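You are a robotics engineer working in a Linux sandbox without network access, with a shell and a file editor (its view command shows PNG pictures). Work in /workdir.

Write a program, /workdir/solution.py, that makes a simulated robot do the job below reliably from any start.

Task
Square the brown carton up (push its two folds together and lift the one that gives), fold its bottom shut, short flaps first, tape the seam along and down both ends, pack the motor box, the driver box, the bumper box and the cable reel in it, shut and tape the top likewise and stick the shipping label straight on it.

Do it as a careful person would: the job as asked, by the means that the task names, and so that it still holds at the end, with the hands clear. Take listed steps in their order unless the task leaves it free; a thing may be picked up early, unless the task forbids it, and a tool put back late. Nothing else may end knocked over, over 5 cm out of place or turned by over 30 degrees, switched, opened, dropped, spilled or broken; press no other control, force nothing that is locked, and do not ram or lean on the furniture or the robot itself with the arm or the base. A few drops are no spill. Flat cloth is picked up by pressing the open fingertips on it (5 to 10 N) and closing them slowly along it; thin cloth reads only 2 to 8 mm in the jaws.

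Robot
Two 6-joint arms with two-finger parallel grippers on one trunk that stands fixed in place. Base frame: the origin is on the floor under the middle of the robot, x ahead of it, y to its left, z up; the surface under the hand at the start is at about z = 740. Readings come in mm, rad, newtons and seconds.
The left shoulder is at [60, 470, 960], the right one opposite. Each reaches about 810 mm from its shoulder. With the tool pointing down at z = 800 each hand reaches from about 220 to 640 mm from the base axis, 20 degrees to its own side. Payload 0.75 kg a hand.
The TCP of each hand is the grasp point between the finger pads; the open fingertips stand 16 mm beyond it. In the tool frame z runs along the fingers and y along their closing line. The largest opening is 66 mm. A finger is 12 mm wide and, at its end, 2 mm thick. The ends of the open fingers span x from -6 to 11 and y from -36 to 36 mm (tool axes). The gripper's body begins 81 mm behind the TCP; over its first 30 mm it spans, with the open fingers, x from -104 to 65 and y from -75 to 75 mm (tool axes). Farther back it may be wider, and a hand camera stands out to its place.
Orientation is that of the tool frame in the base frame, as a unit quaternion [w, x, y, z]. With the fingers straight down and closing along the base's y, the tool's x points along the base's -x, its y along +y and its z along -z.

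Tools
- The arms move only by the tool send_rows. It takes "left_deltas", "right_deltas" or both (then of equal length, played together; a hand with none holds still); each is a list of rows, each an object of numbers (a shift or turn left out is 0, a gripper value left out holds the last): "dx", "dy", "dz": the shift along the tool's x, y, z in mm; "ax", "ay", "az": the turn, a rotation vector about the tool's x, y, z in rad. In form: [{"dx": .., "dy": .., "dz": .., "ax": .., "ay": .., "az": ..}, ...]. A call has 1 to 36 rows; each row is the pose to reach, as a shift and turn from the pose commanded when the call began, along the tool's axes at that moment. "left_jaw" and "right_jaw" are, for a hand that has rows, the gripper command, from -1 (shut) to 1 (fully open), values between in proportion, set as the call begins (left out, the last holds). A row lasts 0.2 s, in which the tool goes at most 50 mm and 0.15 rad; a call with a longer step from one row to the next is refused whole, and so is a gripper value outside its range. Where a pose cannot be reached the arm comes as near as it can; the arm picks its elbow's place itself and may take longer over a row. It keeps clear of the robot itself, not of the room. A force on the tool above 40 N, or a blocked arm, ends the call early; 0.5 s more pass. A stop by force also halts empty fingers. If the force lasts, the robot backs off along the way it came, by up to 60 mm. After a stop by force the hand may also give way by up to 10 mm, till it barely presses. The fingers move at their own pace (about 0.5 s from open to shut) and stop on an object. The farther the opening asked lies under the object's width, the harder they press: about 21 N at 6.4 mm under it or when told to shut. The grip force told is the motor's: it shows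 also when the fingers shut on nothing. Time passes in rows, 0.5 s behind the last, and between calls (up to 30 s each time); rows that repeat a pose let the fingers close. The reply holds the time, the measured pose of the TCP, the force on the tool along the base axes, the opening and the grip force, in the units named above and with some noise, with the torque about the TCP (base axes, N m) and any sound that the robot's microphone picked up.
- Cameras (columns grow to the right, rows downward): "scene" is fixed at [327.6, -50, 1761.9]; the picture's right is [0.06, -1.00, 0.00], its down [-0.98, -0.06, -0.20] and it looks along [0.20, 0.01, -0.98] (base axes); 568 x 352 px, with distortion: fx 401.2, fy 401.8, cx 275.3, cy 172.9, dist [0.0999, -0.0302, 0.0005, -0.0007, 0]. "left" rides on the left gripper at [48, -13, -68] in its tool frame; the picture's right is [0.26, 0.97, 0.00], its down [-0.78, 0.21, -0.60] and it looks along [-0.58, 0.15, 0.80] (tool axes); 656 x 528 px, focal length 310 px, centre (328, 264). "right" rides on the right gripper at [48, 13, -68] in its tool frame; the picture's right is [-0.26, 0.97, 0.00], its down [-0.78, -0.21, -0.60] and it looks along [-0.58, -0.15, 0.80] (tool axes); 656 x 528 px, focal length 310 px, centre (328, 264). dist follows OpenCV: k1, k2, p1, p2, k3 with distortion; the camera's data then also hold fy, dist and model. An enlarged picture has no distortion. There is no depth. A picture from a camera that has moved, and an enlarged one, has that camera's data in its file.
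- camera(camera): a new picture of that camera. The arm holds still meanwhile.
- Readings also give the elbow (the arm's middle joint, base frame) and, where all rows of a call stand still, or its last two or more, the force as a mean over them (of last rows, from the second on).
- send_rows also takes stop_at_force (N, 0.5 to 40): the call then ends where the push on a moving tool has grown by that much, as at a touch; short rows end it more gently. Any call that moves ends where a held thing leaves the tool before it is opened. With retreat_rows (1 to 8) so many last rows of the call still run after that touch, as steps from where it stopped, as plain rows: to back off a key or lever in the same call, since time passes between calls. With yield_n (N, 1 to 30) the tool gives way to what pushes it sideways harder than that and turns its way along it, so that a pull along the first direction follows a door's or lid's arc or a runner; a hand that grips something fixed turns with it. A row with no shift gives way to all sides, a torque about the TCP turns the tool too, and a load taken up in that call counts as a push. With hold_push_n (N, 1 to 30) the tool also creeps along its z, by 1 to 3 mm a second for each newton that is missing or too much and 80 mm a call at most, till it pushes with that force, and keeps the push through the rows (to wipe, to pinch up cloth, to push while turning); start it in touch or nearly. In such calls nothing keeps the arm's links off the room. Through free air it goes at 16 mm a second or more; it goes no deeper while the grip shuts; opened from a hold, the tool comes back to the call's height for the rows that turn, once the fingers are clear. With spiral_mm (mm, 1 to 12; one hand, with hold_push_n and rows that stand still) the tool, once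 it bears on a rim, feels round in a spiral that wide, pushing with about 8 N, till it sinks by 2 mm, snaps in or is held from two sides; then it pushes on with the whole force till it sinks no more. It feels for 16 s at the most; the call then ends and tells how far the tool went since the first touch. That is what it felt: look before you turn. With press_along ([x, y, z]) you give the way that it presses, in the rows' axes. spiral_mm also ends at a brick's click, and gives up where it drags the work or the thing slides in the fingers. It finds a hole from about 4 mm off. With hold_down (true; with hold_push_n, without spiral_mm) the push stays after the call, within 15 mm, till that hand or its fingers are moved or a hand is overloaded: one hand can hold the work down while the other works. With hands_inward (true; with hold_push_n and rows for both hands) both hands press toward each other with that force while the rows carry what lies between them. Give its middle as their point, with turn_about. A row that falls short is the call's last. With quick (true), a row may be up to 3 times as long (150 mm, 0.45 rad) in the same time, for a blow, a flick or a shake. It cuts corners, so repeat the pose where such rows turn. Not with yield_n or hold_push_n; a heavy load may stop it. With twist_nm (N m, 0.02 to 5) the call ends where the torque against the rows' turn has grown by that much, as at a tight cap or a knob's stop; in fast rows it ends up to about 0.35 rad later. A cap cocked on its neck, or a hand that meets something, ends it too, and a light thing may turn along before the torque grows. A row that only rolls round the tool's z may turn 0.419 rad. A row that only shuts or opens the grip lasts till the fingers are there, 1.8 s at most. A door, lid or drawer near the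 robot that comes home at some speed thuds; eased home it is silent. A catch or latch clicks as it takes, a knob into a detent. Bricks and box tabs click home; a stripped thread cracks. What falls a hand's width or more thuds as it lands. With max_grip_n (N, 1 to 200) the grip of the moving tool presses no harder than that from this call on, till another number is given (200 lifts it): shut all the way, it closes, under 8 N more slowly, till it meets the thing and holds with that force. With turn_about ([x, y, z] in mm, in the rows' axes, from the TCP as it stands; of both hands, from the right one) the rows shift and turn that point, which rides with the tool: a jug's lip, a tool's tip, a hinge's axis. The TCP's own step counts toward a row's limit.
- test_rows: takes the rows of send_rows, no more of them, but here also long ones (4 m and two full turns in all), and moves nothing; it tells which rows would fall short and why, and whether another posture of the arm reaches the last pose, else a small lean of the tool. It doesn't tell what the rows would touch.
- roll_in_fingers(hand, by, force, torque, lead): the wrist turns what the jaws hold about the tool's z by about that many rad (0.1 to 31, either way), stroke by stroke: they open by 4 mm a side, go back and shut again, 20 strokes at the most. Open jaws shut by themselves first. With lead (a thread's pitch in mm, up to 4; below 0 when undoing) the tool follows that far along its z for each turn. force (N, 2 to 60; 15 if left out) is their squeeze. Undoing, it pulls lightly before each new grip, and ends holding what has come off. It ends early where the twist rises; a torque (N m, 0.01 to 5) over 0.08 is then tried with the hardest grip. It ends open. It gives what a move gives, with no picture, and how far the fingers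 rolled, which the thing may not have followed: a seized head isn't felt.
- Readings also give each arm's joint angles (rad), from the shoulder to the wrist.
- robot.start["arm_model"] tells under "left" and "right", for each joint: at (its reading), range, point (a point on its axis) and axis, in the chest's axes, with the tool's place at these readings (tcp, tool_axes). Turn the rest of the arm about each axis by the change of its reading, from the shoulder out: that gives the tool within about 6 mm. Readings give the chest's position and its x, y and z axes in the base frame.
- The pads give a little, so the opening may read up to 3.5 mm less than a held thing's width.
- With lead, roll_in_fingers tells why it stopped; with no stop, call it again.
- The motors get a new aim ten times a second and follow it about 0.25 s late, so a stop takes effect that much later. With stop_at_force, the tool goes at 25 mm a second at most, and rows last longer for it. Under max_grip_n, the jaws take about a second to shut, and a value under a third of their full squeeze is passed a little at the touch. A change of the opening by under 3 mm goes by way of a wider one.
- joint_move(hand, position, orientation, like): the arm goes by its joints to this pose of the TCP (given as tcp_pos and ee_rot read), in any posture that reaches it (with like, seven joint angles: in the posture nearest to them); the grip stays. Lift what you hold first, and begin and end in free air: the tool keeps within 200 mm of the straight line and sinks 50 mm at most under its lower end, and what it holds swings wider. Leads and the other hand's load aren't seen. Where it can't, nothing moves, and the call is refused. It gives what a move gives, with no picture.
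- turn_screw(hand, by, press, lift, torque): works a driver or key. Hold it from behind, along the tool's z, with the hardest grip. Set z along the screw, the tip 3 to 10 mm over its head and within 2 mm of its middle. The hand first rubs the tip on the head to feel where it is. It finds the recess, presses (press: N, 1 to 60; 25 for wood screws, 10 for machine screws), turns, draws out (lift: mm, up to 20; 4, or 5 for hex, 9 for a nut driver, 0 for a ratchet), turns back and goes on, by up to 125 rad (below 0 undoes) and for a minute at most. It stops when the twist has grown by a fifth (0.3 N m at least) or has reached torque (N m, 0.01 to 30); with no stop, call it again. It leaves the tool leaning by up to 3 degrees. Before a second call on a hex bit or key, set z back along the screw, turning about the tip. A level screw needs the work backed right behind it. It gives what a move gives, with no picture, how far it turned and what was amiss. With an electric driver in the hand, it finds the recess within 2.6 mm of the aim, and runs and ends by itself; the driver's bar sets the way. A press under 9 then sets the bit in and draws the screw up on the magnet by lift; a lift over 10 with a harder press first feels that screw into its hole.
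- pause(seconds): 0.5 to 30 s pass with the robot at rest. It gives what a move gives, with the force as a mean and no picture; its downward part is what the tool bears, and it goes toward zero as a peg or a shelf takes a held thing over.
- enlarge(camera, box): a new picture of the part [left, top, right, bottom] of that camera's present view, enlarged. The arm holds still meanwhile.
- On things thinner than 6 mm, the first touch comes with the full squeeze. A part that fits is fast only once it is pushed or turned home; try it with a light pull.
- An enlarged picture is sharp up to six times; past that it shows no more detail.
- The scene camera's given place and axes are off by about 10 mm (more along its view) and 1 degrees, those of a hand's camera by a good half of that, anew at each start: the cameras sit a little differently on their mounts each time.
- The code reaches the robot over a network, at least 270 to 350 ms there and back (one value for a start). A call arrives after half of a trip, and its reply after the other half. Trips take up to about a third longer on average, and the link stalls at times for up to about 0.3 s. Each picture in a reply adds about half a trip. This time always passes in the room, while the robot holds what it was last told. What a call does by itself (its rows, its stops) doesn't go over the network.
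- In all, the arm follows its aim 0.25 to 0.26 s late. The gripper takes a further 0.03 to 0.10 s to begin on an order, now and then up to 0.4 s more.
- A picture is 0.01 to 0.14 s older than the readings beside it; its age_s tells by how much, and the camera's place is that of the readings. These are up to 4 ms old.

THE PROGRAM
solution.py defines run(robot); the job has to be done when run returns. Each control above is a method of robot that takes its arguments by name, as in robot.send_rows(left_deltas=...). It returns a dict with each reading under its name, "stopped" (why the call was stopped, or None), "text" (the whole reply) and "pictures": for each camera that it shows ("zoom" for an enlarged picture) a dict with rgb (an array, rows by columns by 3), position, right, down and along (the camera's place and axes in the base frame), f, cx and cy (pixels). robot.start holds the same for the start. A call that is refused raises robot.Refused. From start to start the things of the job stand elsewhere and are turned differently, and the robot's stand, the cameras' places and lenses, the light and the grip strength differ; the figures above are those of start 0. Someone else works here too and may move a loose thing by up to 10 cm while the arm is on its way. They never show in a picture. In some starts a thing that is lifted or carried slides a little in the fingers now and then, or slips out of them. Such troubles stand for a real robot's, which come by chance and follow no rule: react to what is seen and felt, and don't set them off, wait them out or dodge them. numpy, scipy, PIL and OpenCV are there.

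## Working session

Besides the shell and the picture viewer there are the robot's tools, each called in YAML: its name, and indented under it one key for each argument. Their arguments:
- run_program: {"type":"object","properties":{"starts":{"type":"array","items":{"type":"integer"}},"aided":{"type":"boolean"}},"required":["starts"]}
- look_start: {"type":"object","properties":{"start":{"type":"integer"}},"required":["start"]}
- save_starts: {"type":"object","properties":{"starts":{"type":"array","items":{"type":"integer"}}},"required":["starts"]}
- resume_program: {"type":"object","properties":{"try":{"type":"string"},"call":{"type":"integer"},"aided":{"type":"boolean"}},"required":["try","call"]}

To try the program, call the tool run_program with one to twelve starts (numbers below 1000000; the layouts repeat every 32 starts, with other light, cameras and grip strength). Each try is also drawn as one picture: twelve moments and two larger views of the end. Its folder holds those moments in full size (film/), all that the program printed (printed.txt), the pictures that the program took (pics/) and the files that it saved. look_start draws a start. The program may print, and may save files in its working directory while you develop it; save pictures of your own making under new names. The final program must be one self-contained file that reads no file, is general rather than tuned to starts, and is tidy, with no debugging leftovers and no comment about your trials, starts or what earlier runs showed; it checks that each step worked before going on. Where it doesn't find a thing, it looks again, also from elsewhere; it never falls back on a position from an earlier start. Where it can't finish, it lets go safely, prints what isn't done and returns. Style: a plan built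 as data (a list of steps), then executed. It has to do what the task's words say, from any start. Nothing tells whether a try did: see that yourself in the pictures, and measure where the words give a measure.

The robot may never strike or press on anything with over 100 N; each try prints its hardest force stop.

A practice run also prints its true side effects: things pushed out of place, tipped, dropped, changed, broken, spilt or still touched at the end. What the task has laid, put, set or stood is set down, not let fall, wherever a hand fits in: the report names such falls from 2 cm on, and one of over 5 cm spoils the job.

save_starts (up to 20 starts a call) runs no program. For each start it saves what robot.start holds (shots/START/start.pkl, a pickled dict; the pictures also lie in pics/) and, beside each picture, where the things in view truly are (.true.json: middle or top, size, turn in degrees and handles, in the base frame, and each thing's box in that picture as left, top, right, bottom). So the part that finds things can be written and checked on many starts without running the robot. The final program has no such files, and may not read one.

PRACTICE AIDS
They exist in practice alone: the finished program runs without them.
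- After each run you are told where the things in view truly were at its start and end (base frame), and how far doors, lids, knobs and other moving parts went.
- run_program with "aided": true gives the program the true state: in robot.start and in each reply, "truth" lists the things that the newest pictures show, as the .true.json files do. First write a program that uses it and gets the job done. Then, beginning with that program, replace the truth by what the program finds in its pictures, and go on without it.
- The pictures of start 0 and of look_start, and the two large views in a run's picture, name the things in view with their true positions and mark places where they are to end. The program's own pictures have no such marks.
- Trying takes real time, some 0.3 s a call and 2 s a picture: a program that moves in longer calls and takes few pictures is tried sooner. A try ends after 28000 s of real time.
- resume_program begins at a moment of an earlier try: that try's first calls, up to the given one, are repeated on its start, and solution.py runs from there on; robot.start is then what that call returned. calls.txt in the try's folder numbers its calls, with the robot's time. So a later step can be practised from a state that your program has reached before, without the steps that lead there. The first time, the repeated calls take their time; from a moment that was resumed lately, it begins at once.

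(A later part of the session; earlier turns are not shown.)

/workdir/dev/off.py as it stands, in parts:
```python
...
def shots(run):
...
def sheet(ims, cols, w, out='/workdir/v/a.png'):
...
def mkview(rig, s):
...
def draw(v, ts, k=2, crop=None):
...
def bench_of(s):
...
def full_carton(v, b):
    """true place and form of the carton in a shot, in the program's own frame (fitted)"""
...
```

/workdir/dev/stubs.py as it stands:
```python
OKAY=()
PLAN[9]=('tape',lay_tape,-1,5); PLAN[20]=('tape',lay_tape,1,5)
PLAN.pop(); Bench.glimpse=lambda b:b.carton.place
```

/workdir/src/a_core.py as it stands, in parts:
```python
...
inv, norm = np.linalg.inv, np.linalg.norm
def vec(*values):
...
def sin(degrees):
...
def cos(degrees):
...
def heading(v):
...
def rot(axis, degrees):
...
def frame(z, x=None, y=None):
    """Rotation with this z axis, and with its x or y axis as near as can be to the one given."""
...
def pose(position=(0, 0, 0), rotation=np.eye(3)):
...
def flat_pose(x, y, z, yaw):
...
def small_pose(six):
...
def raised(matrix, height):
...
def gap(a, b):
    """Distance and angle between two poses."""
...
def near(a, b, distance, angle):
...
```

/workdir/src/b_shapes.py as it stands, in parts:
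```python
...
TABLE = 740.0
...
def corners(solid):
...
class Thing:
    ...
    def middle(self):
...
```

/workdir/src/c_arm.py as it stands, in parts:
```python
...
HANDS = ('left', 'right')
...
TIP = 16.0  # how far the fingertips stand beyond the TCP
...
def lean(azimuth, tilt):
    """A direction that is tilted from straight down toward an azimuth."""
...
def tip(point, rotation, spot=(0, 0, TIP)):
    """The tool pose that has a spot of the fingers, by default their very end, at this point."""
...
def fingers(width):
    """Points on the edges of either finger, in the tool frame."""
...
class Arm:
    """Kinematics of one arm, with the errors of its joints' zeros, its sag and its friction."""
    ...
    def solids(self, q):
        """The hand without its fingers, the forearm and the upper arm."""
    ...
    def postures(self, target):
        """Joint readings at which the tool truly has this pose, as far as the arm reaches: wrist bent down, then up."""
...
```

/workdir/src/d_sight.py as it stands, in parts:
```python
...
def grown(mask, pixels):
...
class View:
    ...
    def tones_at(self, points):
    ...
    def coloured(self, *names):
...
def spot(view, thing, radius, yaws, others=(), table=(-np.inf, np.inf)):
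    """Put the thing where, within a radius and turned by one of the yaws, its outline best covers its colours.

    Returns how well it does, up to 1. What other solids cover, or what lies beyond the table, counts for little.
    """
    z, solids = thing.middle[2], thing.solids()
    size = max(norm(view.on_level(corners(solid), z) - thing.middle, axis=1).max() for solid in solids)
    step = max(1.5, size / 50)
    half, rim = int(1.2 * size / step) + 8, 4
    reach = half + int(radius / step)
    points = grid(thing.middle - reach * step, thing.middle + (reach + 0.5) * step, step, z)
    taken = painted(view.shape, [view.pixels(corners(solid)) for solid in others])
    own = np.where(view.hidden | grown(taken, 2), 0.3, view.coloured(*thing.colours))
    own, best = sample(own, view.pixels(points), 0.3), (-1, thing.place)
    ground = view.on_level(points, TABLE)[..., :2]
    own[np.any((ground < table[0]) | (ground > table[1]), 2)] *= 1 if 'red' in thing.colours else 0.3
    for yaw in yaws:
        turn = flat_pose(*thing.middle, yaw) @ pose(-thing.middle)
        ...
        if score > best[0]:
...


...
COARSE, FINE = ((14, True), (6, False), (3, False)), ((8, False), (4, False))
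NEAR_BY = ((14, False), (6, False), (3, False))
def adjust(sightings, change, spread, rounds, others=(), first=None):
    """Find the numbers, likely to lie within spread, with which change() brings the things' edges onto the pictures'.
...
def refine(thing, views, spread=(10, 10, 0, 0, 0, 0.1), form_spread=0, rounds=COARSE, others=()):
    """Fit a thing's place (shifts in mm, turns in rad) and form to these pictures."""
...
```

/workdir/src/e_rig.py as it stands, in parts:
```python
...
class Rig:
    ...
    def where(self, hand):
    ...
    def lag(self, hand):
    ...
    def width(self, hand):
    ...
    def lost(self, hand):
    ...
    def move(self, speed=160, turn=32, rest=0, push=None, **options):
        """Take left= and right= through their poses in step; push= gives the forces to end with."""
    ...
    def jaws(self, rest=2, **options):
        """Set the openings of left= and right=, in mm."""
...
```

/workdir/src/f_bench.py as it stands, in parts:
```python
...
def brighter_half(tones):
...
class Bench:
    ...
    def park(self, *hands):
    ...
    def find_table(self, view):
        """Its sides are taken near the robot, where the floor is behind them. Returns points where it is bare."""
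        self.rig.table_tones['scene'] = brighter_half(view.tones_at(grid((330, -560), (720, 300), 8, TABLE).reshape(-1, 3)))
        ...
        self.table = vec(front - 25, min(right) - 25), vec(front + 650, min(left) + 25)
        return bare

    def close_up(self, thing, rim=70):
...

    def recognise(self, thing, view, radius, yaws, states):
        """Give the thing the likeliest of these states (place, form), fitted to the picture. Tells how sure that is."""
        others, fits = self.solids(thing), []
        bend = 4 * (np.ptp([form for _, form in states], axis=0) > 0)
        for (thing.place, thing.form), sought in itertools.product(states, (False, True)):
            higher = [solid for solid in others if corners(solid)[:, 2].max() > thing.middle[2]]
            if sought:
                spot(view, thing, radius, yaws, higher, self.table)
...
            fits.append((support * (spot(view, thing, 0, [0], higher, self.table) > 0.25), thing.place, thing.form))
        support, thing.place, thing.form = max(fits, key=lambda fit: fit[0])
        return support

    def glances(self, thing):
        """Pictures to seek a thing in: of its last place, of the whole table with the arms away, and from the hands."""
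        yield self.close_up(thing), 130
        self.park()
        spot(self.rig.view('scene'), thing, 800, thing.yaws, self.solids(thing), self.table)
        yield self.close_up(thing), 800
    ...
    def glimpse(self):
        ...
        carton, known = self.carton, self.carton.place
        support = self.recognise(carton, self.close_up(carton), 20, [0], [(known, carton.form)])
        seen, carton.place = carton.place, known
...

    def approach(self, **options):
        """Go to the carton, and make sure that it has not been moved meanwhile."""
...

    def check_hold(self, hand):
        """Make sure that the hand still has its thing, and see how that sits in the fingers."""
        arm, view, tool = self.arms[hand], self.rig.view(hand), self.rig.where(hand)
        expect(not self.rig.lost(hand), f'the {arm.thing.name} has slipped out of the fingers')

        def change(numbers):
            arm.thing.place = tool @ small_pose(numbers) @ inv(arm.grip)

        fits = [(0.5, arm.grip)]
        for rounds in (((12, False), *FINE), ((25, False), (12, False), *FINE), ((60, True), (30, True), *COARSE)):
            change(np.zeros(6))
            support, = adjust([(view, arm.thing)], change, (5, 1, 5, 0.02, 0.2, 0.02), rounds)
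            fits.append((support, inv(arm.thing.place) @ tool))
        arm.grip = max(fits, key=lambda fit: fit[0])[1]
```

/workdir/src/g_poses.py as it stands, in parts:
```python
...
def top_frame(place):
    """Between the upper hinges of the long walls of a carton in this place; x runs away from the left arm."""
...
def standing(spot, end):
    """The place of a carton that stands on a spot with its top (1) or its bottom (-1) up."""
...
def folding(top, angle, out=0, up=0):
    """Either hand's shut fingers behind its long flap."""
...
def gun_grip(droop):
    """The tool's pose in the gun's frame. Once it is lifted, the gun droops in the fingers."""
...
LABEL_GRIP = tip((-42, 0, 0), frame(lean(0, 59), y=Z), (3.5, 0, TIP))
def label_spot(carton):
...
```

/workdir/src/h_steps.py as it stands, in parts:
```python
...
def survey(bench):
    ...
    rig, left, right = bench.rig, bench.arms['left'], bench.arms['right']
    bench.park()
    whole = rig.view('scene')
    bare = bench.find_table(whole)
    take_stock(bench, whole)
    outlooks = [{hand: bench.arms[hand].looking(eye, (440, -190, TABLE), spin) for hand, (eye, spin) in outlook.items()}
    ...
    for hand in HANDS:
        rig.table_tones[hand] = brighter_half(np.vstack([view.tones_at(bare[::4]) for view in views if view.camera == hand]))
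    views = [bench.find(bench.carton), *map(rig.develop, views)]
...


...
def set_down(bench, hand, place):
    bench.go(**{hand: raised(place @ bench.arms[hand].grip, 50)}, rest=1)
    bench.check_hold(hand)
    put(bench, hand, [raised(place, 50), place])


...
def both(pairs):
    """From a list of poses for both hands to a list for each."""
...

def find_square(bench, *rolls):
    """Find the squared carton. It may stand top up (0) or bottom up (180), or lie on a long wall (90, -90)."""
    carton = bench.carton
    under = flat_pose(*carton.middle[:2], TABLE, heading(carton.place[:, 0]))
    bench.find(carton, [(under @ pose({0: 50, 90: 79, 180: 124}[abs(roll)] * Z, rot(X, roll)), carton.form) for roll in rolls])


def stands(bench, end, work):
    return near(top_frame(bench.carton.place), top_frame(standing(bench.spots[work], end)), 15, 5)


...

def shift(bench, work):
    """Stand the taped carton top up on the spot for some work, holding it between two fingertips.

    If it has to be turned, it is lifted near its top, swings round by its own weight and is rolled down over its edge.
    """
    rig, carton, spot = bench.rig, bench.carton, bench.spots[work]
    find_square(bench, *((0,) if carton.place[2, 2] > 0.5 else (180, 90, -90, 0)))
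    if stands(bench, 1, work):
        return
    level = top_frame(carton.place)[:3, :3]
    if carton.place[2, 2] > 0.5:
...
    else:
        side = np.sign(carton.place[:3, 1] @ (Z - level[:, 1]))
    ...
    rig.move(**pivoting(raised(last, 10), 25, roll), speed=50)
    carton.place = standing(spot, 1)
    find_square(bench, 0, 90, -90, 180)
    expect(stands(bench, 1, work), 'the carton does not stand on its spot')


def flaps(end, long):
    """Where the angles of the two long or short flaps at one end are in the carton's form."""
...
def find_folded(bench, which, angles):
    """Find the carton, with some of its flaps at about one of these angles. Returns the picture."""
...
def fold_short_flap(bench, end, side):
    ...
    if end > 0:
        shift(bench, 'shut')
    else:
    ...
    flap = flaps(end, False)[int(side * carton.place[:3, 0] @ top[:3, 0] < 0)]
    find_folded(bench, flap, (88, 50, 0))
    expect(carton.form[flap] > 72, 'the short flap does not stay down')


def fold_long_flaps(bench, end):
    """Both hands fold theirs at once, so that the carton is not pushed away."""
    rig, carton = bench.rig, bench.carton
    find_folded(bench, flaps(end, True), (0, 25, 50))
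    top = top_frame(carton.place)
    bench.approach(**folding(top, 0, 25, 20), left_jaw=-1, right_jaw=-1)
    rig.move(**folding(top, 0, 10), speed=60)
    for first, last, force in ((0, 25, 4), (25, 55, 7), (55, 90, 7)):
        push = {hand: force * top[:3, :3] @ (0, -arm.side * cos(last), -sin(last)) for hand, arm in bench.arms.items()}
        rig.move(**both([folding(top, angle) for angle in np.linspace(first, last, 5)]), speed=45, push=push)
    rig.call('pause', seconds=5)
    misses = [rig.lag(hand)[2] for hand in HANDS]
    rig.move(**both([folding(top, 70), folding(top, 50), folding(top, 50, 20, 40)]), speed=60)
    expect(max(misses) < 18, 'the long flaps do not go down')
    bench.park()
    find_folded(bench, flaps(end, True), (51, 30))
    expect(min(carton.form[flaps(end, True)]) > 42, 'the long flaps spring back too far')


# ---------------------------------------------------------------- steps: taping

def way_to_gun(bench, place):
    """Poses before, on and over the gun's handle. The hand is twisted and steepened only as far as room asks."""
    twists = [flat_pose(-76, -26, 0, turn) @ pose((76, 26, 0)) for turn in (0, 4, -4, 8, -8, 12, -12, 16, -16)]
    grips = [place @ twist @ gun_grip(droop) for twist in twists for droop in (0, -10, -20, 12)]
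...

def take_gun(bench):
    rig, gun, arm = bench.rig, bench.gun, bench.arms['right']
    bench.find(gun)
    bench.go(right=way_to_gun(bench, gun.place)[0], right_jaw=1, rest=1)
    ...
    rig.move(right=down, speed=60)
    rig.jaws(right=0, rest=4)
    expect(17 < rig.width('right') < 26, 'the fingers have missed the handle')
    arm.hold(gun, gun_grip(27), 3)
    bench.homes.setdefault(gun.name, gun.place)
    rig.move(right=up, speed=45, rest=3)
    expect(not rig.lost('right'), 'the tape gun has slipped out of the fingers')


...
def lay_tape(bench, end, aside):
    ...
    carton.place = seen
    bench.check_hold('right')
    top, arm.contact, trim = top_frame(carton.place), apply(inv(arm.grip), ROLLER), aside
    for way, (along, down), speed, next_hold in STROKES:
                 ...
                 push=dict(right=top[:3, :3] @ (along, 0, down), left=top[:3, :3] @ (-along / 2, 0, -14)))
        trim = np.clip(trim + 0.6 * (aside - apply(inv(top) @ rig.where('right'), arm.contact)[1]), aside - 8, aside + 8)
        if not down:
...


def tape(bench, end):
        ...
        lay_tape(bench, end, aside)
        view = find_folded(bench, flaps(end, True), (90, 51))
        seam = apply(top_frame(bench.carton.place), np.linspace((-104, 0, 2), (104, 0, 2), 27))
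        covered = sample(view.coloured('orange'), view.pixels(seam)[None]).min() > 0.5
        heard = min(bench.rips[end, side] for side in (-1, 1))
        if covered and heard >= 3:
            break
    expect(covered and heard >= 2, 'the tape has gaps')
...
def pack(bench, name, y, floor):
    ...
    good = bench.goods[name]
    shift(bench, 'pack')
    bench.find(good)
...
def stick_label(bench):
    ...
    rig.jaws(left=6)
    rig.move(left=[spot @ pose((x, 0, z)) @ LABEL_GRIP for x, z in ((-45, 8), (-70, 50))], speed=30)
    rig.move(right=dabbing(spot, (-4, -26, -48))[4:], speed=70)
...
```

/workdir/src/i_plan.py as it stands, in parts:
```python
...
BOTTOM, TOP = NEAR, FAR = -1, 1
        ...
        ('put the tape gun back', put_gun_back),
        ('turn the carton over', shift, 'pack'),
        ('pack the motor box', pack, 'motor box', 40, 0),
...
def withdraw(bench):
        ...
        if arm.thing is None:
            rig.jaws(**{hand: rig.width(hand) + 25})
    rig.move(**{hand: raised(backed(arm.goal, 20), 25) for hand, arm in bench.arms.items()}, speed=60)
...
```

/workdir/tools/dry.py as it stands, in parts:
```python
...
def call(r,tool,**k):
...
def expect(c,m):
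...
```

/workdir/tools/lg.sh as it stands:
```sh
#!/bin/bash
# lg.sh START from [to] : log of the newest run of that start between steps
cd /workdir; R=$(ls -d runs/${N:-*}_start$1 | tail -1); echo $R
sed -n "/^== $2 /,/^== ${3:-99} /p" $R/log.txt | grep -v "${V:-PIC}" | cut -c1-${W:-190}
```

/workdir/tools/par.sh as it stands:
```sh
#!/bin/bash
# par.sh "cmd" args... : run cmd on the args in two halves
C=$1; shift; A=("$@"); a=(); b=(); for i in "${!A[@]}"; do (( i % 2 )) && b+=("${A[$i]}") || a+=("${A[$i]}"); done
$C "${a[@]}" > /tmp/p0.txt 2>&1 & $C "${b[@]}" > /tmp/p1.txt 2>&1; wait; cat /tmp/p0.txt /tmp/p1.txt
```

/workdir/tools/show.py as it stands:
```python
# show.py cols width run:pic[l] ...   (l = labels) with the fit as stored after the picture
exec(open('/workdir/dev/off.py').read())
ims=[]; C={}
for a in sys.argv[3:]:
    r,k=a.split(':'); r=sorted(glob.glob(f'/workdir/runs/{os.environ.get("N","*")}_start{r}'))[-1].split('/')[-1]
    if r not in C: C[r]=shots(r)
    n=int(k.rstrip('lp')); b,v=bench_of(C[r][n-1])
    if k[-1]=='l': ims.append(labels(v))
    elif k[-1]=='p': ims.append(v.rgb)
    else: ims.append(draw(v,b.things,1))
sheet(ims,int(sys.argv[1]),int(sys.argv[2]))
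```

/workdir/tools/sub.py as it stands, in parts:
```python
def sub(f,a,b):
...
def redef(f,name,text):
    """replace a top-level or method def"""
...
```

View /workdir/v/a.png

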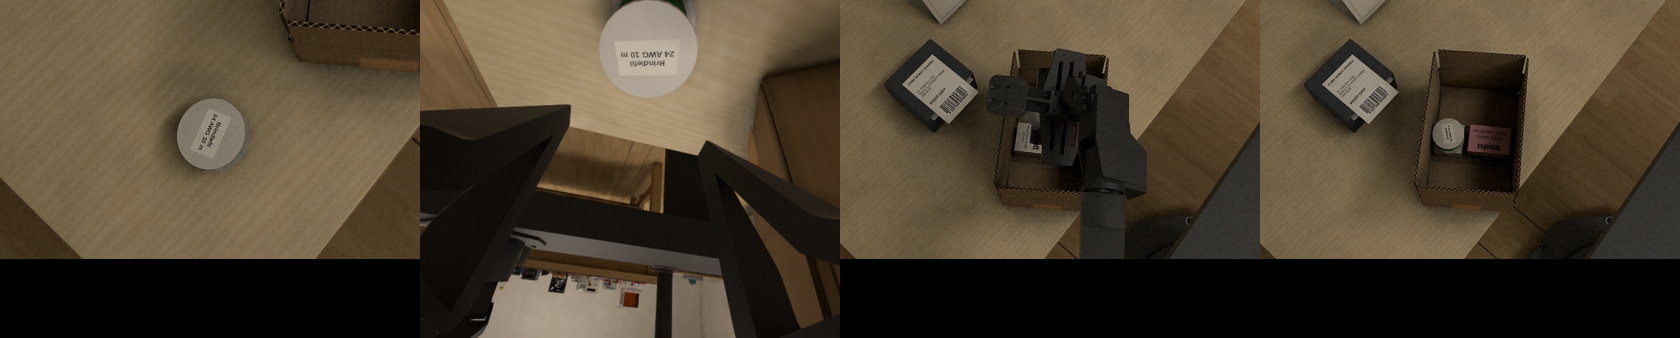

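```bash
cd /workdir && cat > tools/replay.py <<'E'
# replay.py runs... : carton recognitions of a run, with the walls carried along
exec(open('/workdir/dev/off.py').read())
import warnings; warnings.simplefilter('ignore')
for run in sys.argv[1:]:
    S=shots(run); M={k:pickle.loads(v)['n'] for k,v in pickle.load(open(f'/workdir/runs/{run}/marks.pkl','rb')).items()}; out=run[-2:]; walls=88; cnt=Counter()
    for k,sh in enumerate(S):
        step=max(i for i in M if M[i]<sh['n']); by=sh['by'].split(':')[0]; cnt[step]+=1
        if sh['camera']!='scene' or step<5 or by not in('find_square','find_folded','glimpse') or cnt[step]>4: continue
        b,v=bench_of(sh); c=b.carton; c.form[0]=walls; end=-1 if step<12 else 1
        def find(t,states):
            global out; r=[]
            for st in states: s=b.recognise(t,v,130 if by!='glimpse' else 20,t.yaws if by!='glimpse' else [0],[st]); r.append((s,t.place,t.form))
            s=b.recognise(t,v,130,t.yaws,states) if by!='glimpse' else s
            out+=f' | {step}.{k+1}{by[5]} '+'/'.join(f'{100*x[0]:.0f}' for x in r)
        b.find=find
        if by=='glimpse': find(c,[(c.place,c.form)])
        elif by=='find_square': find_square(b,*((180,90,0) if c.place[2,2]<0 else (0,90,180)))
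        elif step in(5,6,16,17):
            w=flaps(end,False)[int((1 if step in(5,16) else -1)*c.place[:3,0]@top_frame(c.place)[:3,0]<0)]; find_folded(b,w,(88,50,0)); out+=f'>{c.form[w]:.0f}'
        else: find_folded(b,flaps(end,True),sorted((0,25,51,90),key=lambda a:abs(a-c.form[flaps(end,True)[0]]))); out+='>'+','.join(f'{x:.0f}' for x in c.form[flaps(end,True)])
        K,f=full_carton(v,b); walls=c.form[0]
        if K is not None: out+=f' e{c.middle[0]-K[0,3]:.0f},{c.middle[1]-K[1,3]:.0f}'
    print(out,f'w{walls:.0f}',flush=True)
E
tools/par.sh "python3 tools/replay.py" 067_start{36,38,53,65,69,72,81,82}
```

```text
36 | 5.39s 78/36/58 e3,1 | 5.40s 81 e3,2 | 5.41f 81/73/69>90 | 6.42s 81/34/49 | 6.43s 84 e3,2 | 6.44f 83/83/73>48 | 6.45s 83/40/49 | 7.51f 81/55/54/59>1,-1 | 7.52s 84 e2,0 | 7.53f 85/50/72/37>53,51 | 9.56f 86/51/73/40>53,51 e3,1 | 9.57s 87 e2,1 | 9.58s 91 e3,1 | 11.61s 78/40/45 e2,1 | 11.62s 77 e2,1 | 11.63s 85/54/58 e2,2 | 12.64s 88/45/54 e2,2 | 12.67s 85 e2,2 | 13.70s 81/46/55 | 13.73s 79 e3,2 | 14.76s 83/46/55 | 14.79s 69 e3,3 | 15.82s 77/41/56 | 15.85s 86 e2,2 | 16.88s 77/49/58 | 16.89s 77 e3,2 | 16.90s 71/43/58 e3,2 | 16.91s 57/52/74 w88
53 | 5.52s 86/16/43 e2,1 | 5.53s 85 e3,1 | 5.54f 89/70/67>90 | 6.55s 91/38/49 | 6.56s 89 e2,0 | 6.57f 93/84/79>59 | 7.58f 91/60/52/60>1,-0 | 7.59s 86 e1,-0 | 7.60f 60/54/66/35>26,22 | 9.63f 60/57/64/38>33,21 e2,1 | 9.64s 71 e2,1 | 9.65s 66 e2,0 w88
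69 | 5.45s 78/20/40 e0,-6 | 5.46s 73 e0,-6 | 5.47f 80/66/67>90 | 5.48s 70/24/49 | 6.51s 82/22/38 | 6.52s 0 e0,-5 | 6.53s 83/23/40 | 6.54s 0 e0,-5 w88
81 | 5.39s 76/31/49 e5,2 | 5.40s 83 e5,2 | 5.41f 83/73/69>89 | 5.42s 80/26/49 | 6.48s 87/27/48 | 6.49s 81 e5,2 | 6.50s 82/45/46 e5,2 | 6.51s 84 e5,1 | 7.53f 84/60/52/66>1,-0 | 7.54s 83 e4,1 | 7.55f 80/43/65/34>53,52 | 9.58f 82/43/63/34>53,52 e5,2 | 9.59s 74 e5,2 w88
38 | 5.55s 84/50/54 e-8,-1 | 5.56s 80 e-7,-2 | 5.57f 82/70/65>92 | 6.58s 81/36/43 | 6.59s 82 e-8,-1 | 6.60f 88/76/76>86 | 7.61f 88/58/42/53>1,0 | 7.62s 90 e-5,0 | 7.63f 52/54/58/44>86,89 | 7.64f 70/63/81/50>89,90 | 9.68f 55/53/58/42>46,48 | 9.69f 71/62/80/50>89,90 | 9.70f 55/53/60/44>86,88 w88
65 | 5.37s 71/29/40 e-4,-1 | 5.38s 69 e-4,-1 | 5.39f 71/64/63>92 | 6.40s 76/28/38 | 6.41s 78 e-4,-0 | 6.42f 76/71/67>91 | 6.43s 67/28/38 | 7.46f 77/56/46/52>1,-1 | 7.47s 81 e-5,-1 | 7.48f 82/50/61/38>54,51 | 9.51f 80/48/63/37>54,51 e-5,-1 | 9.52s 83 e-5,-1 | 9.53s 88 e-4,-0 w88
72 | 5.37s 74/22/54 e-3,-1 | 5.38s 0 e-2,-1 | 5.39s 72/17/0 | 5.40s 0 e-2,-1 w88
82 | 5.37s 78/29/51 e3,-3 | 5.38s 85 e4,-3 | 5.39f 79/69/69>93 | 6.40s 78/27/44 | 6.41s 83 e3,-2 | 6.42f 81/70/74>87 | 6.43s 74/26/37 | 7.55f 82/53/40/52>1,0 | 7.56s 82 e3,-1 | 7.57f 83/40/63/38>52,53 | 9.60f 84/43/61/35>52,53 e3,-3 | 9.61s 82 e3,-2 | 9.62s 96 e3,-2 w88
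```

```bash
cd /workdir && cat > /tmp/t.py <<'E'
exec(open('/workdir/dev/off.py').read())
import warnings; warnings.simplefilter('ignore')
L=pickle.load(open('/workdir/dev/layouts.pkl','rb'))
for r in sys.argv[1:]:
    S=shots('067_start'+r); b0,_=bench_of(S[-1]); b,w=bench_of(S[0]); bare=b.find_table(w); o=''
    for hand in HANDS:
        V=[mkview(b.rig,s) for s in S[2:14] if s['camera']==hand]
        T=np.array([brighter_half(v.tones_at(bare[::4])) for v in V]); o+=f' {np.round(100*(T[:,1]-np.median(T[:,1]))).astype(int)} {[len(v.tones_at(bare[::4]))//100 for v in V]}'
    print(r,np.round(b0.table[0][0]-L[int(r)%32]['table'][0]),np.round(b0.table[1][1]-L[int(r)%32]['table'][2]),o)
E
python3 /tmp/t.py 66 38 36 43 53 65 69 72 81 82; python3 tools/show.py 6 280 66:3p 66:5p 66:7p 66:9p 66:11p 66:13p
```

```text
66 4.0 -4.0  [-6  6 -7  7  7 -8] [12, 21, 19, 18, 19, 15] [ 0 -1  0  1  0 -2] [18, 17, 16, 8, 16, 8]
38 1.0 -5.0  [ 0  0  0  1  1 -1] [14, 17, 16, 14, 16, 13] [-1  0  0  1  2  0] [16, 15, 14, 8, 15, 10]
36 0.0 3.0  [ 0  1 -1  0  0 -1] [10, 18, 17, 15, 17, 14] [ 1  0  1  0  0 -1] [17, 18, 18, 5, 16, 11]
43 5.0 1.0  [ 0  0 -1  1  1 -1] [11, 18, 18, 17, 17, 14] [ 3 -1  3  1 -1 -1] [20, 18, 19, 10, 16, 12]
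53 7.0 0.0  [ 0  0 -1  0  1 -1] [13, 20, 19, 17, 19, 16] [ 1  0  0  0  0 -1] [20, 21, 21, 8, 18, 10]
65 -1.0 -1.0  [0 0 0 0 0 0] [13, 15, 15, 14, 15, 17] [0 0 0 1 0 0] [22, 21, 20, 11, 13, 9]
69 -11.0 -5.0  [ 0  0 -1  2  3 -1] [13, 18, 18, 17, 17, 14] [ 0 -1  0  0  6 -1] [17, 16, 16, 10, 15, 10]
72 2.0 5.0  [ 0  0 -1  0  0 -1] [11, 11, 9, 8, 10, 10] [ 1 -1  1  1 -1 -2] [12, 13, 10, 5, 9, 8]
81 4.0 0.0  [ 0  1  0  1  0 -1] [10, 15, 14, 14, 14, 12] [12  0  0  0 -1 -1] [17, 16, 16, 9, 12, 10]
82 0.0 -11.0  [ 0 -1  0 12 13 -2] [11, 18, 17, 15, 16, 14] [ 0  0  0  0  7 -2] [18, 17, 17, 9, 16, 12]
```

View /workdir/v/a.png

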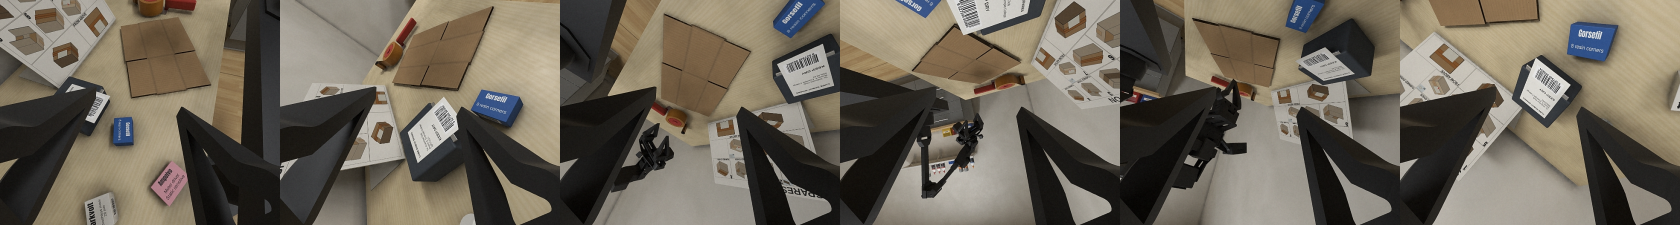

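```bash
cd /workdir && python3 - <<'E'
exec(open('tools/sub.py').read())
sub('f',"""        return bare
""","""        return bare[(bare[:, 0] < 600) & (np.abs(bare[:, 1] + 130) < 380)]
""")
sub('f',"Returns points where it is bare.","Returns bare points in its middle.")
sub('h',"view.tones_at(bare[::4])","view.tones_at(bare)")
redef('f','recognise','''
    def recognise(self, thing, view, radius, yaws, states):
        """Give the thing the likeliest of these states (place, form; the expected one first), fitted to the picture.

        Tells how sure that is.
        """
        others, fits = self.solids(thing), []
        bend = 3 * (np.ptp([form for _, form in states], axis=0) > 0)
        for (rank, (thing.place, thing.form)), sought in itertools.product(enumerate(states), (False, True)):
            higher = [solid for solid in others if corners(solid)[:, 2].max() > thing.middle[2]]
            if sought:
                spot(view, thing, radius, yaws, higher, self.table)
            support = refine(thing, [view], form_spread=bend, rounds=COARSE if sought else NEAR_BY, others=others)
            doubt = 0.04 * (rank > 0) + 0.35 * (spot(view, thing, 0, [0], higher, self.table) < 0.2)
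            fits.append((support - doubt, thing.place, thing.form))
        support, thing.place, thing.form = max(fits, key=lambda fit: fit[0])
        return support
''')
sub('f',"self.close_up(carton), 20, [0]","self.close_up(carton), 100, [0]")
sub('d',"own = np.where(view.hidden | grown(taken, 2), 0.3,","own = np.where(view.hidden | grown(taken, 2) | view.coloured('shade'), 0.3,")
sub('d',"What other solids cover, or what lies beyond the table,","What is covered, in shade or beyond the table")
redef('f','check_hold','''
    def check_hold(self, hand):
        """Make sure that the hand still has its thing, and see how that sits in the fingers."""
        arm, view, tool = self.arms[hand], self.rig.view(hand), self.rig.where(hand)
        expect(not self.rig.lost(hand), f'the {arm.thing.name} has slipped out of the fingers')

        def change(numbers):
            arm.thing.place = tool @ small_pose(numbers) @ inv(arm.grip)

        fits = []
        for rounds in (((12, False), *FINE), ((25, False), (12, False), *FINE), ((60, True), (30, True), *COARSE)):
            change(np.zeros(6))
            support, = adjust([(view, arm.thing)], change, (5, 1, 5, 0.02, 0.2, 0.02), rounds)
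            fits.append((support, inv(arm.thing.place) @ tool))
        support, grip = max(fits, key=lambda fit: fit[0])
        if support > 0.5:
            arm.grip = grip
        return support
''')
redef('h','find_square','''
def find_square(bench, *rolls):
    """Find the squared carton. It may stand top up (0) or bottom up (180), or lie on a long wall (90, -90)."""
    carton = bench.carton
    under = flat_pose(*carton.middle[:2], TABLE, heading(carton.place[:, 0]))
    bench.find(carton, [(under @ pose({0: 50, 90: 79, 180: 124}[abs(roll)] * Z, rot(X, roll)), vec(walls, *carton.form[1:]))
                        for roll in rolls for walls in (88, 92)])
''')
E
cat > /tmp/t2.py <<'E'
exec(open('/workdir/dev/off.py').read())
ims=[]
for r in sys.argv[1:]:
    S=shots(r); o=r
    for k,s in enumerate(S):
        if s['by'].startswith('check_hold'):
            b,v=bench_of(s); b.rig.view=lambda h:v; a=b.arms[s['camera']]; g=a.grip; sup=b.check_hold(s['camera']); o+=f' {k+1}{a.thing.name[0]} {sup:.2f}/{gap(g,a.grip)[1]:.0f}'
            if a.thing is b.gun and (not ims or last!=r): ims.append(draw(v,[a.thing],1)); last=r
    print(o)
sheet(ims,6,280)
b=Arm('left'); sp=label_spot(type('c',(),dict(place=standing(flat_pose(444,-110,740,-43),1))))
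for t in (59,62): 
  G=tip((-42, 0, 0), frame(lean(0, t), y=Z), (3.5, 0, TIP)); print([np.round(b.postures(sp @ pose((99 - 97 * cos(angle), 0, up+97 * sin(angle))) @ G)[0][3:5],2).tolist() for angle,up in ((42,25),(42,0),(26,0),(3,0))])
E
python3 /tmp/t.py 66 81 82 69; python3 /tmp/t2.py 067_start{36,43,53,65,66,82}; sed -n '513p' src/h_steps.py
```

```text
067_start36 26b 0.93/1 59t 0.87/1 68m 0.99/0 74b 0.93/1 80d 0.96/1 86c 0.75/1
067_start43 24b 0.78/2 30c 0.62/2 58t 0.19/0 62t 0.75/1 66t 0.68/2 73t 0.26/0 79t 0.25/0 83t 0.74/24 90t 0.59/16 94t 0.39/0
067_start53 24m 0.98/0 28c 0.95/1 34b 1.00/1 38b 0.91/1 66t 0.73/14
067_start65 26m 1.00/1 54t 0.16/0 66t 0.12/0 70t 0.17/0 74t 0.49/0 81t 0.19/0 85t 0.57/39 89t 0.51/3
067_start66 26d 0.97/1 36b 0.97/2 66t 0.12/0
067_start82 26b 0.92/0 63t 0.42/0 67t 0.42/0 71t 0.38/0
[[-1.07, 0.38], [-1.2, 0.35], [-1.45, 0.34], [-1.73, 0.35]]
[[-1.3, 0.36], [-1.46, 0.35], [-1.7, 0.36], [-1.94, 0.39]]
    arc = [spot @ pose((99 - 97 * cos(angle), 0, 97 * sin(angle))) @ LABEL_GRIP for angle in (42, 34, 26, 18, 10, 3)]Traceback (most recent call last):
  File "/tmp/t.py", line 8, in <module>
    T=np.array([brighter_half(v.tones_at(bare[::4])) for v in V]); o+=f' {np.round(100*(T[:,1]-np.median(T[:,1]))).astype(int)} {[len(v.tones_at(bare[::4]))//100 for v in V]}'
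                ~~~~~~~~~~~~~^^^^^^^^^^^^^^^^^^^^^^^
  File "/workdir/src/f_bench.py", line 9, in brighter_half
    return np.median(tones[tones[:, 2] > np.percentile(tones[:, 2], 40)], 0)
                                         ~~~~~~~~~~~~~^^^^^^^^^^^^^^^^^
    return _quantile_unchecked(
        a, q, axis, out, overwrite_input, method, keepdims, weights)
    return _ureduce(a,
                    func=_quantile_ureduce_func,
    ...<5 lines>...
                    overwrite_input=overwrite_input,
                    method=method)
    r = func(a, **kwargs)
    result = _quantile(arr,
                       quantiles=q,
    ...<2 lines>...
                       out=out,
                       weights=wgt)
    slices_having_nans = np.isnan(arr[-1, ...])
                                  ~~~^^^^^^^^^
IndexError: index -1 is out of bounds for axis 0 with size 0
```

View /workdir/v/a.png

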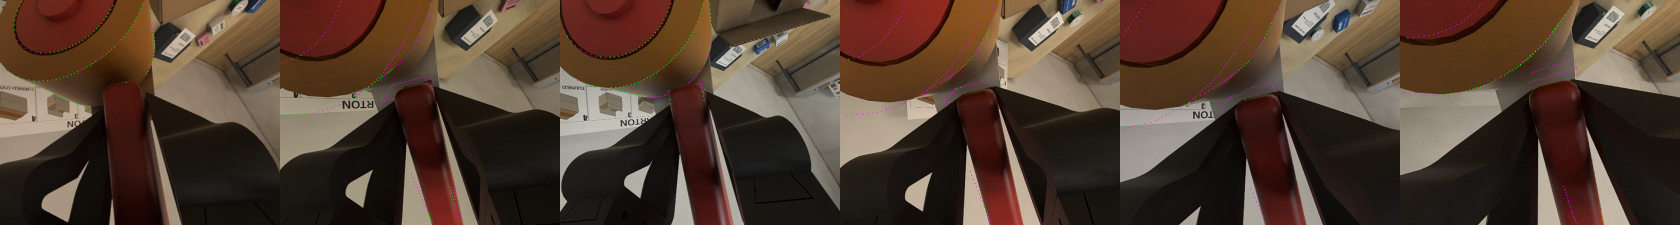

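```bash
cd /workdir && python3 - <<'E'
exec(open('tools/sub.py').read())
sub('h',"top_frame(standing(bench.spots[work], end)), 15, 5)","top_frame(standing(bench.spots[work], end)), 20, 7)")
sub('h','''def shift(bench, work):
    """Stand the taped carton top up on the spot for some work, holding it between two fingertips.

    If it has to be turned, it is lifted near its top, swings round by its own weight and is rolled down over its edge.
    """
    rig, carton, spot = bench.rig, bench.carton, bench.spots[work]
    find_square(bench, *((0,) if carton.place[2, 2] > 0.5 else (180, 90, -90, 0)))
    if stands(bench, 1, work):
        return
    level = top_frame(carton.place)[:3, :3]
    if carton.place[2, 2] > 0.5:
        force, way = 8, [(pose((*carton.middle[:2], TABLE + 82), level), 55), (raised(spot, 82), 55)]
''','''def shift(bench, work, end):
    """Stand the carton on the spot for some work with one end up, holding it between two fingertips.

    If it has to be turned, it is lifted near its top, swings round by its own weight and is rolled down over its edge.
    """
    rig, carton, spot = bench.rig, bench.carton, bench.spots[work]
    rolls = [90 - 90 * end] if carton.place[2, 2] * end > 0.5 else [180, 90, -90, 0]
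    find_square(bench, *rolls)
    if stands(bench, end, work):
        return
    level = top_frame(carton.place)[:3, :3]
    if carton.place[2, 2] * end > 0.5:
        force, way = 6 + 2 * end, [(raised(under, 88 - 6 * end), 55) for under in (pose((*carton.middle[:2], TABLE), level), spot)]
''')
sub('h','''    carton.place = standing(spot, 1)
    find_square(bench, 0, 90, -90, 180)
    expect(stands(bench, 1, work),''','''    bench.park()
    carton.place = standing(spot, end)
    find_square(bench, *rolls[::-1])
    expect(stands(bench, end, work),''')
sub('h',"shift(bench, 'shut')","shift(bench, 'shut', end)")
sub('h',"shift(bench, 'pack')","shift(bench, 'pack', 1)")
sub('i',"shift, 'pack')","shift, 'pack', TOP)")
redef('h','find_folded','''
def find_folded(bench, which, *likely):
    """Find the carton, with some of its flaps at one of the likely sets of angles. Returns the picture."""
    forms = np.tile(bench.carton.form, (len(likely), 1))
    forms[:, which] = likely
    return bench.find(bench.carton, [(bench.carton.place, form) for form in forms])
''')
sub('h',"find_folded(bench, flap, (88, 50, 0))","find_folded(bench, flap, 90, 45, 0)")
redef('h','fold_long_flaps','''
def fold_long_flaps(bench, end):
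    """Both hands fold theirs at once, so that the carton is not pushed away. They spring back to about 51 degrees."""
    def folded(expected):
        find_folded(bench, flaps(end, True), (expected, expected), *itertools.product((51, 20), repeat=2))
        return min(carton.form[flaps(end, True)]) > 42

    rig, carton = bench.rig, bench.carton
    done = folded(max(carton.form[flaps(end, True)]))
    shift(bench, 'shut', end)
    if done:
        return
    top = top_frame(carton.place)
    bench.approach(**folding(top, 0, 25, 20), left_jaw=-1, right_jaw=-1)
    rig.move(**folding(top, 0, 10), speed=60)
    for first, last, force in ((0, 25, 7), (25, 48, 10), (48, 70, 10), (70, 90, 8)):
        push = {hand: force * top[:3, :3] @ (0, -arm.side * cos(last - 8), -sin(last - 8)) for hand, arm in bench.arms.items()}
        rig.move(**both([folding(top, angle) for angle in np.linspace(first, last, 4)]), speed=45, push=push)
    rig.call('pause', seconds=5)
    misses = [rig.lag(hand)[2] for hand in HANDS]
    rig.move(**both([folding(top, 70), folding(top, 50), folding(top, 50, 20, 40)]), speed=60)
    bench.park()
    expect(max(misses) < 18 and folded(51), 'the long flaps do not stay folded')
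''')
sub('h',"""    rig.jaws(right=0, rest=4)
    expect(17 < rig.width('right') < 26, 'the fingers have missed the handle')
""","""    rig.jaws(right=0, rest=6, max_grip_n=10)
    expect(17 < rig.width('right') < 27, 'the fingers have missed the handle')
""")
sub('h',"""    expect(not rig.lost('right'), 'the tape gun has slipped out of the fingers')
""","""    rig.jaws(right=0, max_grip_n=200)
    check_gun(bench)


def check_gun(bench):
    expect(bench.check_hold('right') > 0.5 and near(bench.arms['right'].grip, gun_grip(27), 20, 6), 'the tape gun sits askew')
""")
sub('h',"""def take_gun(bench):
""",'''def take_gun(bench):
    """It is lifted in a light grip, so that it droops till the end of its handle rests against the hand."""
''')
sub('h',"""    bench.check_hold('right')
    top, arm""","""    check_gun(bench)
    top, arm""")
sub('h',"""        trim = np.clip(""","""        expect(norm(rig.lag('right')) < 28 and rig.lag('right')[2] > -12, 'the roller has left its way')
        trim = np.clip(""")
sub('h',"""        take_gun(bench)
    find_folded(bench, flaps(end, True), (51, 90))""","""        fold_long_flaps(bench, end)
        take_gun(bench)
    find_folded(bench, flaps(end, True), (51, 51), (90, 90))""")
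sub('h',"""        view = find_folded(bench, flaps(end, True), (90, 51))
""","""        view = find_folded(bench, flaps(end, True), (90, 90), (51, 51))
""")
sub('h',"""        if covered and heard >= 3:
""","""        if covered and heard >= 3 or not stands(bench, end, 'shut'):
""")
sub('h',"[spot @ pose((x, 0, z)) @ LABEL_GRIP for x, z in ((-45, 8), (-70, 50))]","[spot @ pose((x, 0, z), rot(Y, z / 2)) @ LABEL_GRIP for x, z in ((-45, 6), (-65, 40))]")
sub('i',"rig.jaws(**{hand: rig.width(hand) + 25})","rig.jaws(**{hand: rig.width(hand) + 25}, max_grip_n=200)")
E
grep -n "standing(spot, end)" src/g_poses.py; tools/par.sh "python3 tools/dry.py" 0 13 18 6 | cut -c1-250
```

```text
14:def standing(spot, end):
163:    for top in (top_frame(standing(spot, end)) for end in (-1, 1)):
Traceback (most recent call last):
  File "/workdir/tools/dry.py", line 66, in <module>
    try: step(b,*a)
         ~~~~^^^^^^
  File "/workdir/src/h_steps.py", line 390, in take_gun
    check_gun(bench)
    ~~~~~~~~~^^^^^^^
  File "/workdir/src/h_steps.py", line 394, in check_gun
    expect(bench.check_hold('right') > 0.5 and near(bench.arms['right'].grip, gun_grip(27), 20, 6), 'the tape gun sits askew')
           ^^^^^^^^^^^^^^^^^^^^^^^^^^^^^^^
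TypeError: '>' not supported between instances of 'NoneType' and 'float'
Traceback (most recent call last):
  File "/workdir/tools/dry.py", line 66, in <module>
    try: step(b,*a)
         ~~~~^^^^^^
  File "/workdir/src/h_steps.py", line 390, in take_gun
    check_gun(bench)
    ~~~~~~~~~^^^^^^^
  File "/workdir/src/h_steps.py", line 394, in check_gun
    expect(bench.check_hold('right') > 0.5 and near(bench.arms['right'].grip, gun_grip(27), 20, 6), 'the tape gun sits askew')
           ^^^^^^^^^^^^^^^^^^^^^^^^^^^^^^^
TypeError: '>' not supported between instances of 'NoneType' and 'float'
```

```bash
cd /workdir && echo "Bench.check_hold=lambda *a:1" >> dev/stubs.py; tools/par.sh "python3 tools/dry.py" 0 13 18 6 | cut -c1-250; T=0 M=5 python3 tools/tp.py 2 3 43 53 66 | sed 's/ true.*\] / /; s/\[2,0,0,0,0\]//'; tools/lg.sh 66 3 4 | sed -n 6,9p | cut -c25-140; for s in 36 38 43 53 65 69 72 81 82; do tools/lg.sh $s 3 4 | grep square_up | sed -n 3,7p | sed 's/.*|l \[[-0-9]*,[-0-9]*,\([0-9]*\)\] e\[[^,]*,[^,]*,\([^]]*\)\].*/\1(\2)/' | tr '\n' ' '; echo; done
```

```text
0 t=862 n=260 [[444, -110, -43], [444, 46, -56]] r.rail-carton0@shift:300 -1.9; r.rail-carton10@shift:300 -1.7; jump l[-1.   0.1 -0.5]@stick_label:530 -2.1
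18 t=796 n=243 [[414, -128, -48], [402, 16, -62]] r.rail-carton0@shift:300 -2; r.rail-carton4@shift:300 1.9; l.rail-carton11@shift:300 0.47
13 t=820 n=252 [[444, -110, -43], [438, 46, -56]] r.rail-carton0@shift:300 -1.9; r.rail-carton10@shift:300 -1.7; jump l[-0.9  0.  -0.7]@stick_label:530 -1.1
6 t=940 n=285 [[444, -122, -42], [360, -32, -70]] r.rail-carton4@shift:300 -1.7; l.cam-carton11@shift:300 -1.8
--43
=2 c64
 0.96 [462,-133,747] h121 <drag_flat> |l-1,-1,3r-1,3,1
 0.94 [463,-133,747] h121 ERR[1.8,-2.3,0.4] 0.3 |l0,-1,2r0,1,-1 |l0,-1,0r0,1,2 |l-1,-4,1r1,-1,0 |l1,-1,3r1,2,2
 0.96 [481,-183,747] h84 ERR[1.8,-2.0,0.4] 0.1 true[2,0,0,0,0,0,0,?,?]
--53
=2 c90
 0.96 [445,-217,747] h120 <drag_flat> |l1,-3,1r0,1,-1
 1.00 [445,-217,747] h120 ERR[1.6,0.6,0.3] 0.1 |l1,-3,3r0,0,0 |l1,-3,3r1,0,1 |l1,-6,3r6,1,1 |l-1,0,1r1,0,0
 0.96 [446,-230,747] h71 ERR[1.3,0.8,0.3] 0.1 true[2,0,0,?,0,0,0,?,0]
--66
=2 c79
 0.98 [447,-294,747] h119 <drag_flat> |l2,-5,4r1,2,0
 0.97 [447,-295,747] h119 ERR[-0.6,-6.1,0.4] 0.2 |l2,-4,2r1,-1,-1 |l2,-4,2r0,1,1 |l-1,-5,2r3,2,1 |l-2,0,-1r0,1,0
 0.98 [415,-307,747] h64 ERR[-1.0,-6.1,0.4] 0.3 true[2,0,0,?,0,0,0,0,?]
1391 |l [352,-116,764] e[-2.6,-1.0,2.3] F[-3,8,4] w0 |r [297,-437,778] e[-0.6,-1.1,-0.2] F[2,0,2] w66
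1392 |l [351,-115,751] e[-2.9,0.8,-0.4] F[-4,10,7] w0 |r [295,-437,770] e[-2.6,-0.8,-0.2] F[-3,1,8] w66
1394 |l [360,-119,755] e[0.2,0.1,-0.8] F[-3,9,3] w0 |r [299,-434,773] e[-0.8,-1.4,-0.6] F[0,0,-1] w66
1395 |l [370,-127,759] e[-2.0,-0.8,1.4] F[-4,10,4] w0
754(1.4) 758(-0.3) 759(-0.6) 757(-0.7) 757(-1.1) 
750(-2.4) 757(1.6) 756(1.1) 754(-0.2) 754(-0.4) 
751(0.2) 757(0.6) 757(0.4) 755(-0.6) 755(-0.3) 
753(1.6) 759(0.8) 758(0.0) 756(-0.8) 757(0.1) 
751(-0.6) 756(-0.2) 758(0.6) 755(-0.6) 755(-0.1) 
754(2.5) 759(0.3) 760(0.5) 757(-0.9) 756(-2.0) 
752(-0.9) 758(0.7) 758(0.7) 756(-0.7) 755(-1.6) 
751(-0.3) 757(0.1) 758(1.1) 755(-0.9) 754(-1.5) 
752(0.6) 755(-1.9) 760(-0.1) 756(-0.3) 755(-1.3) 
```

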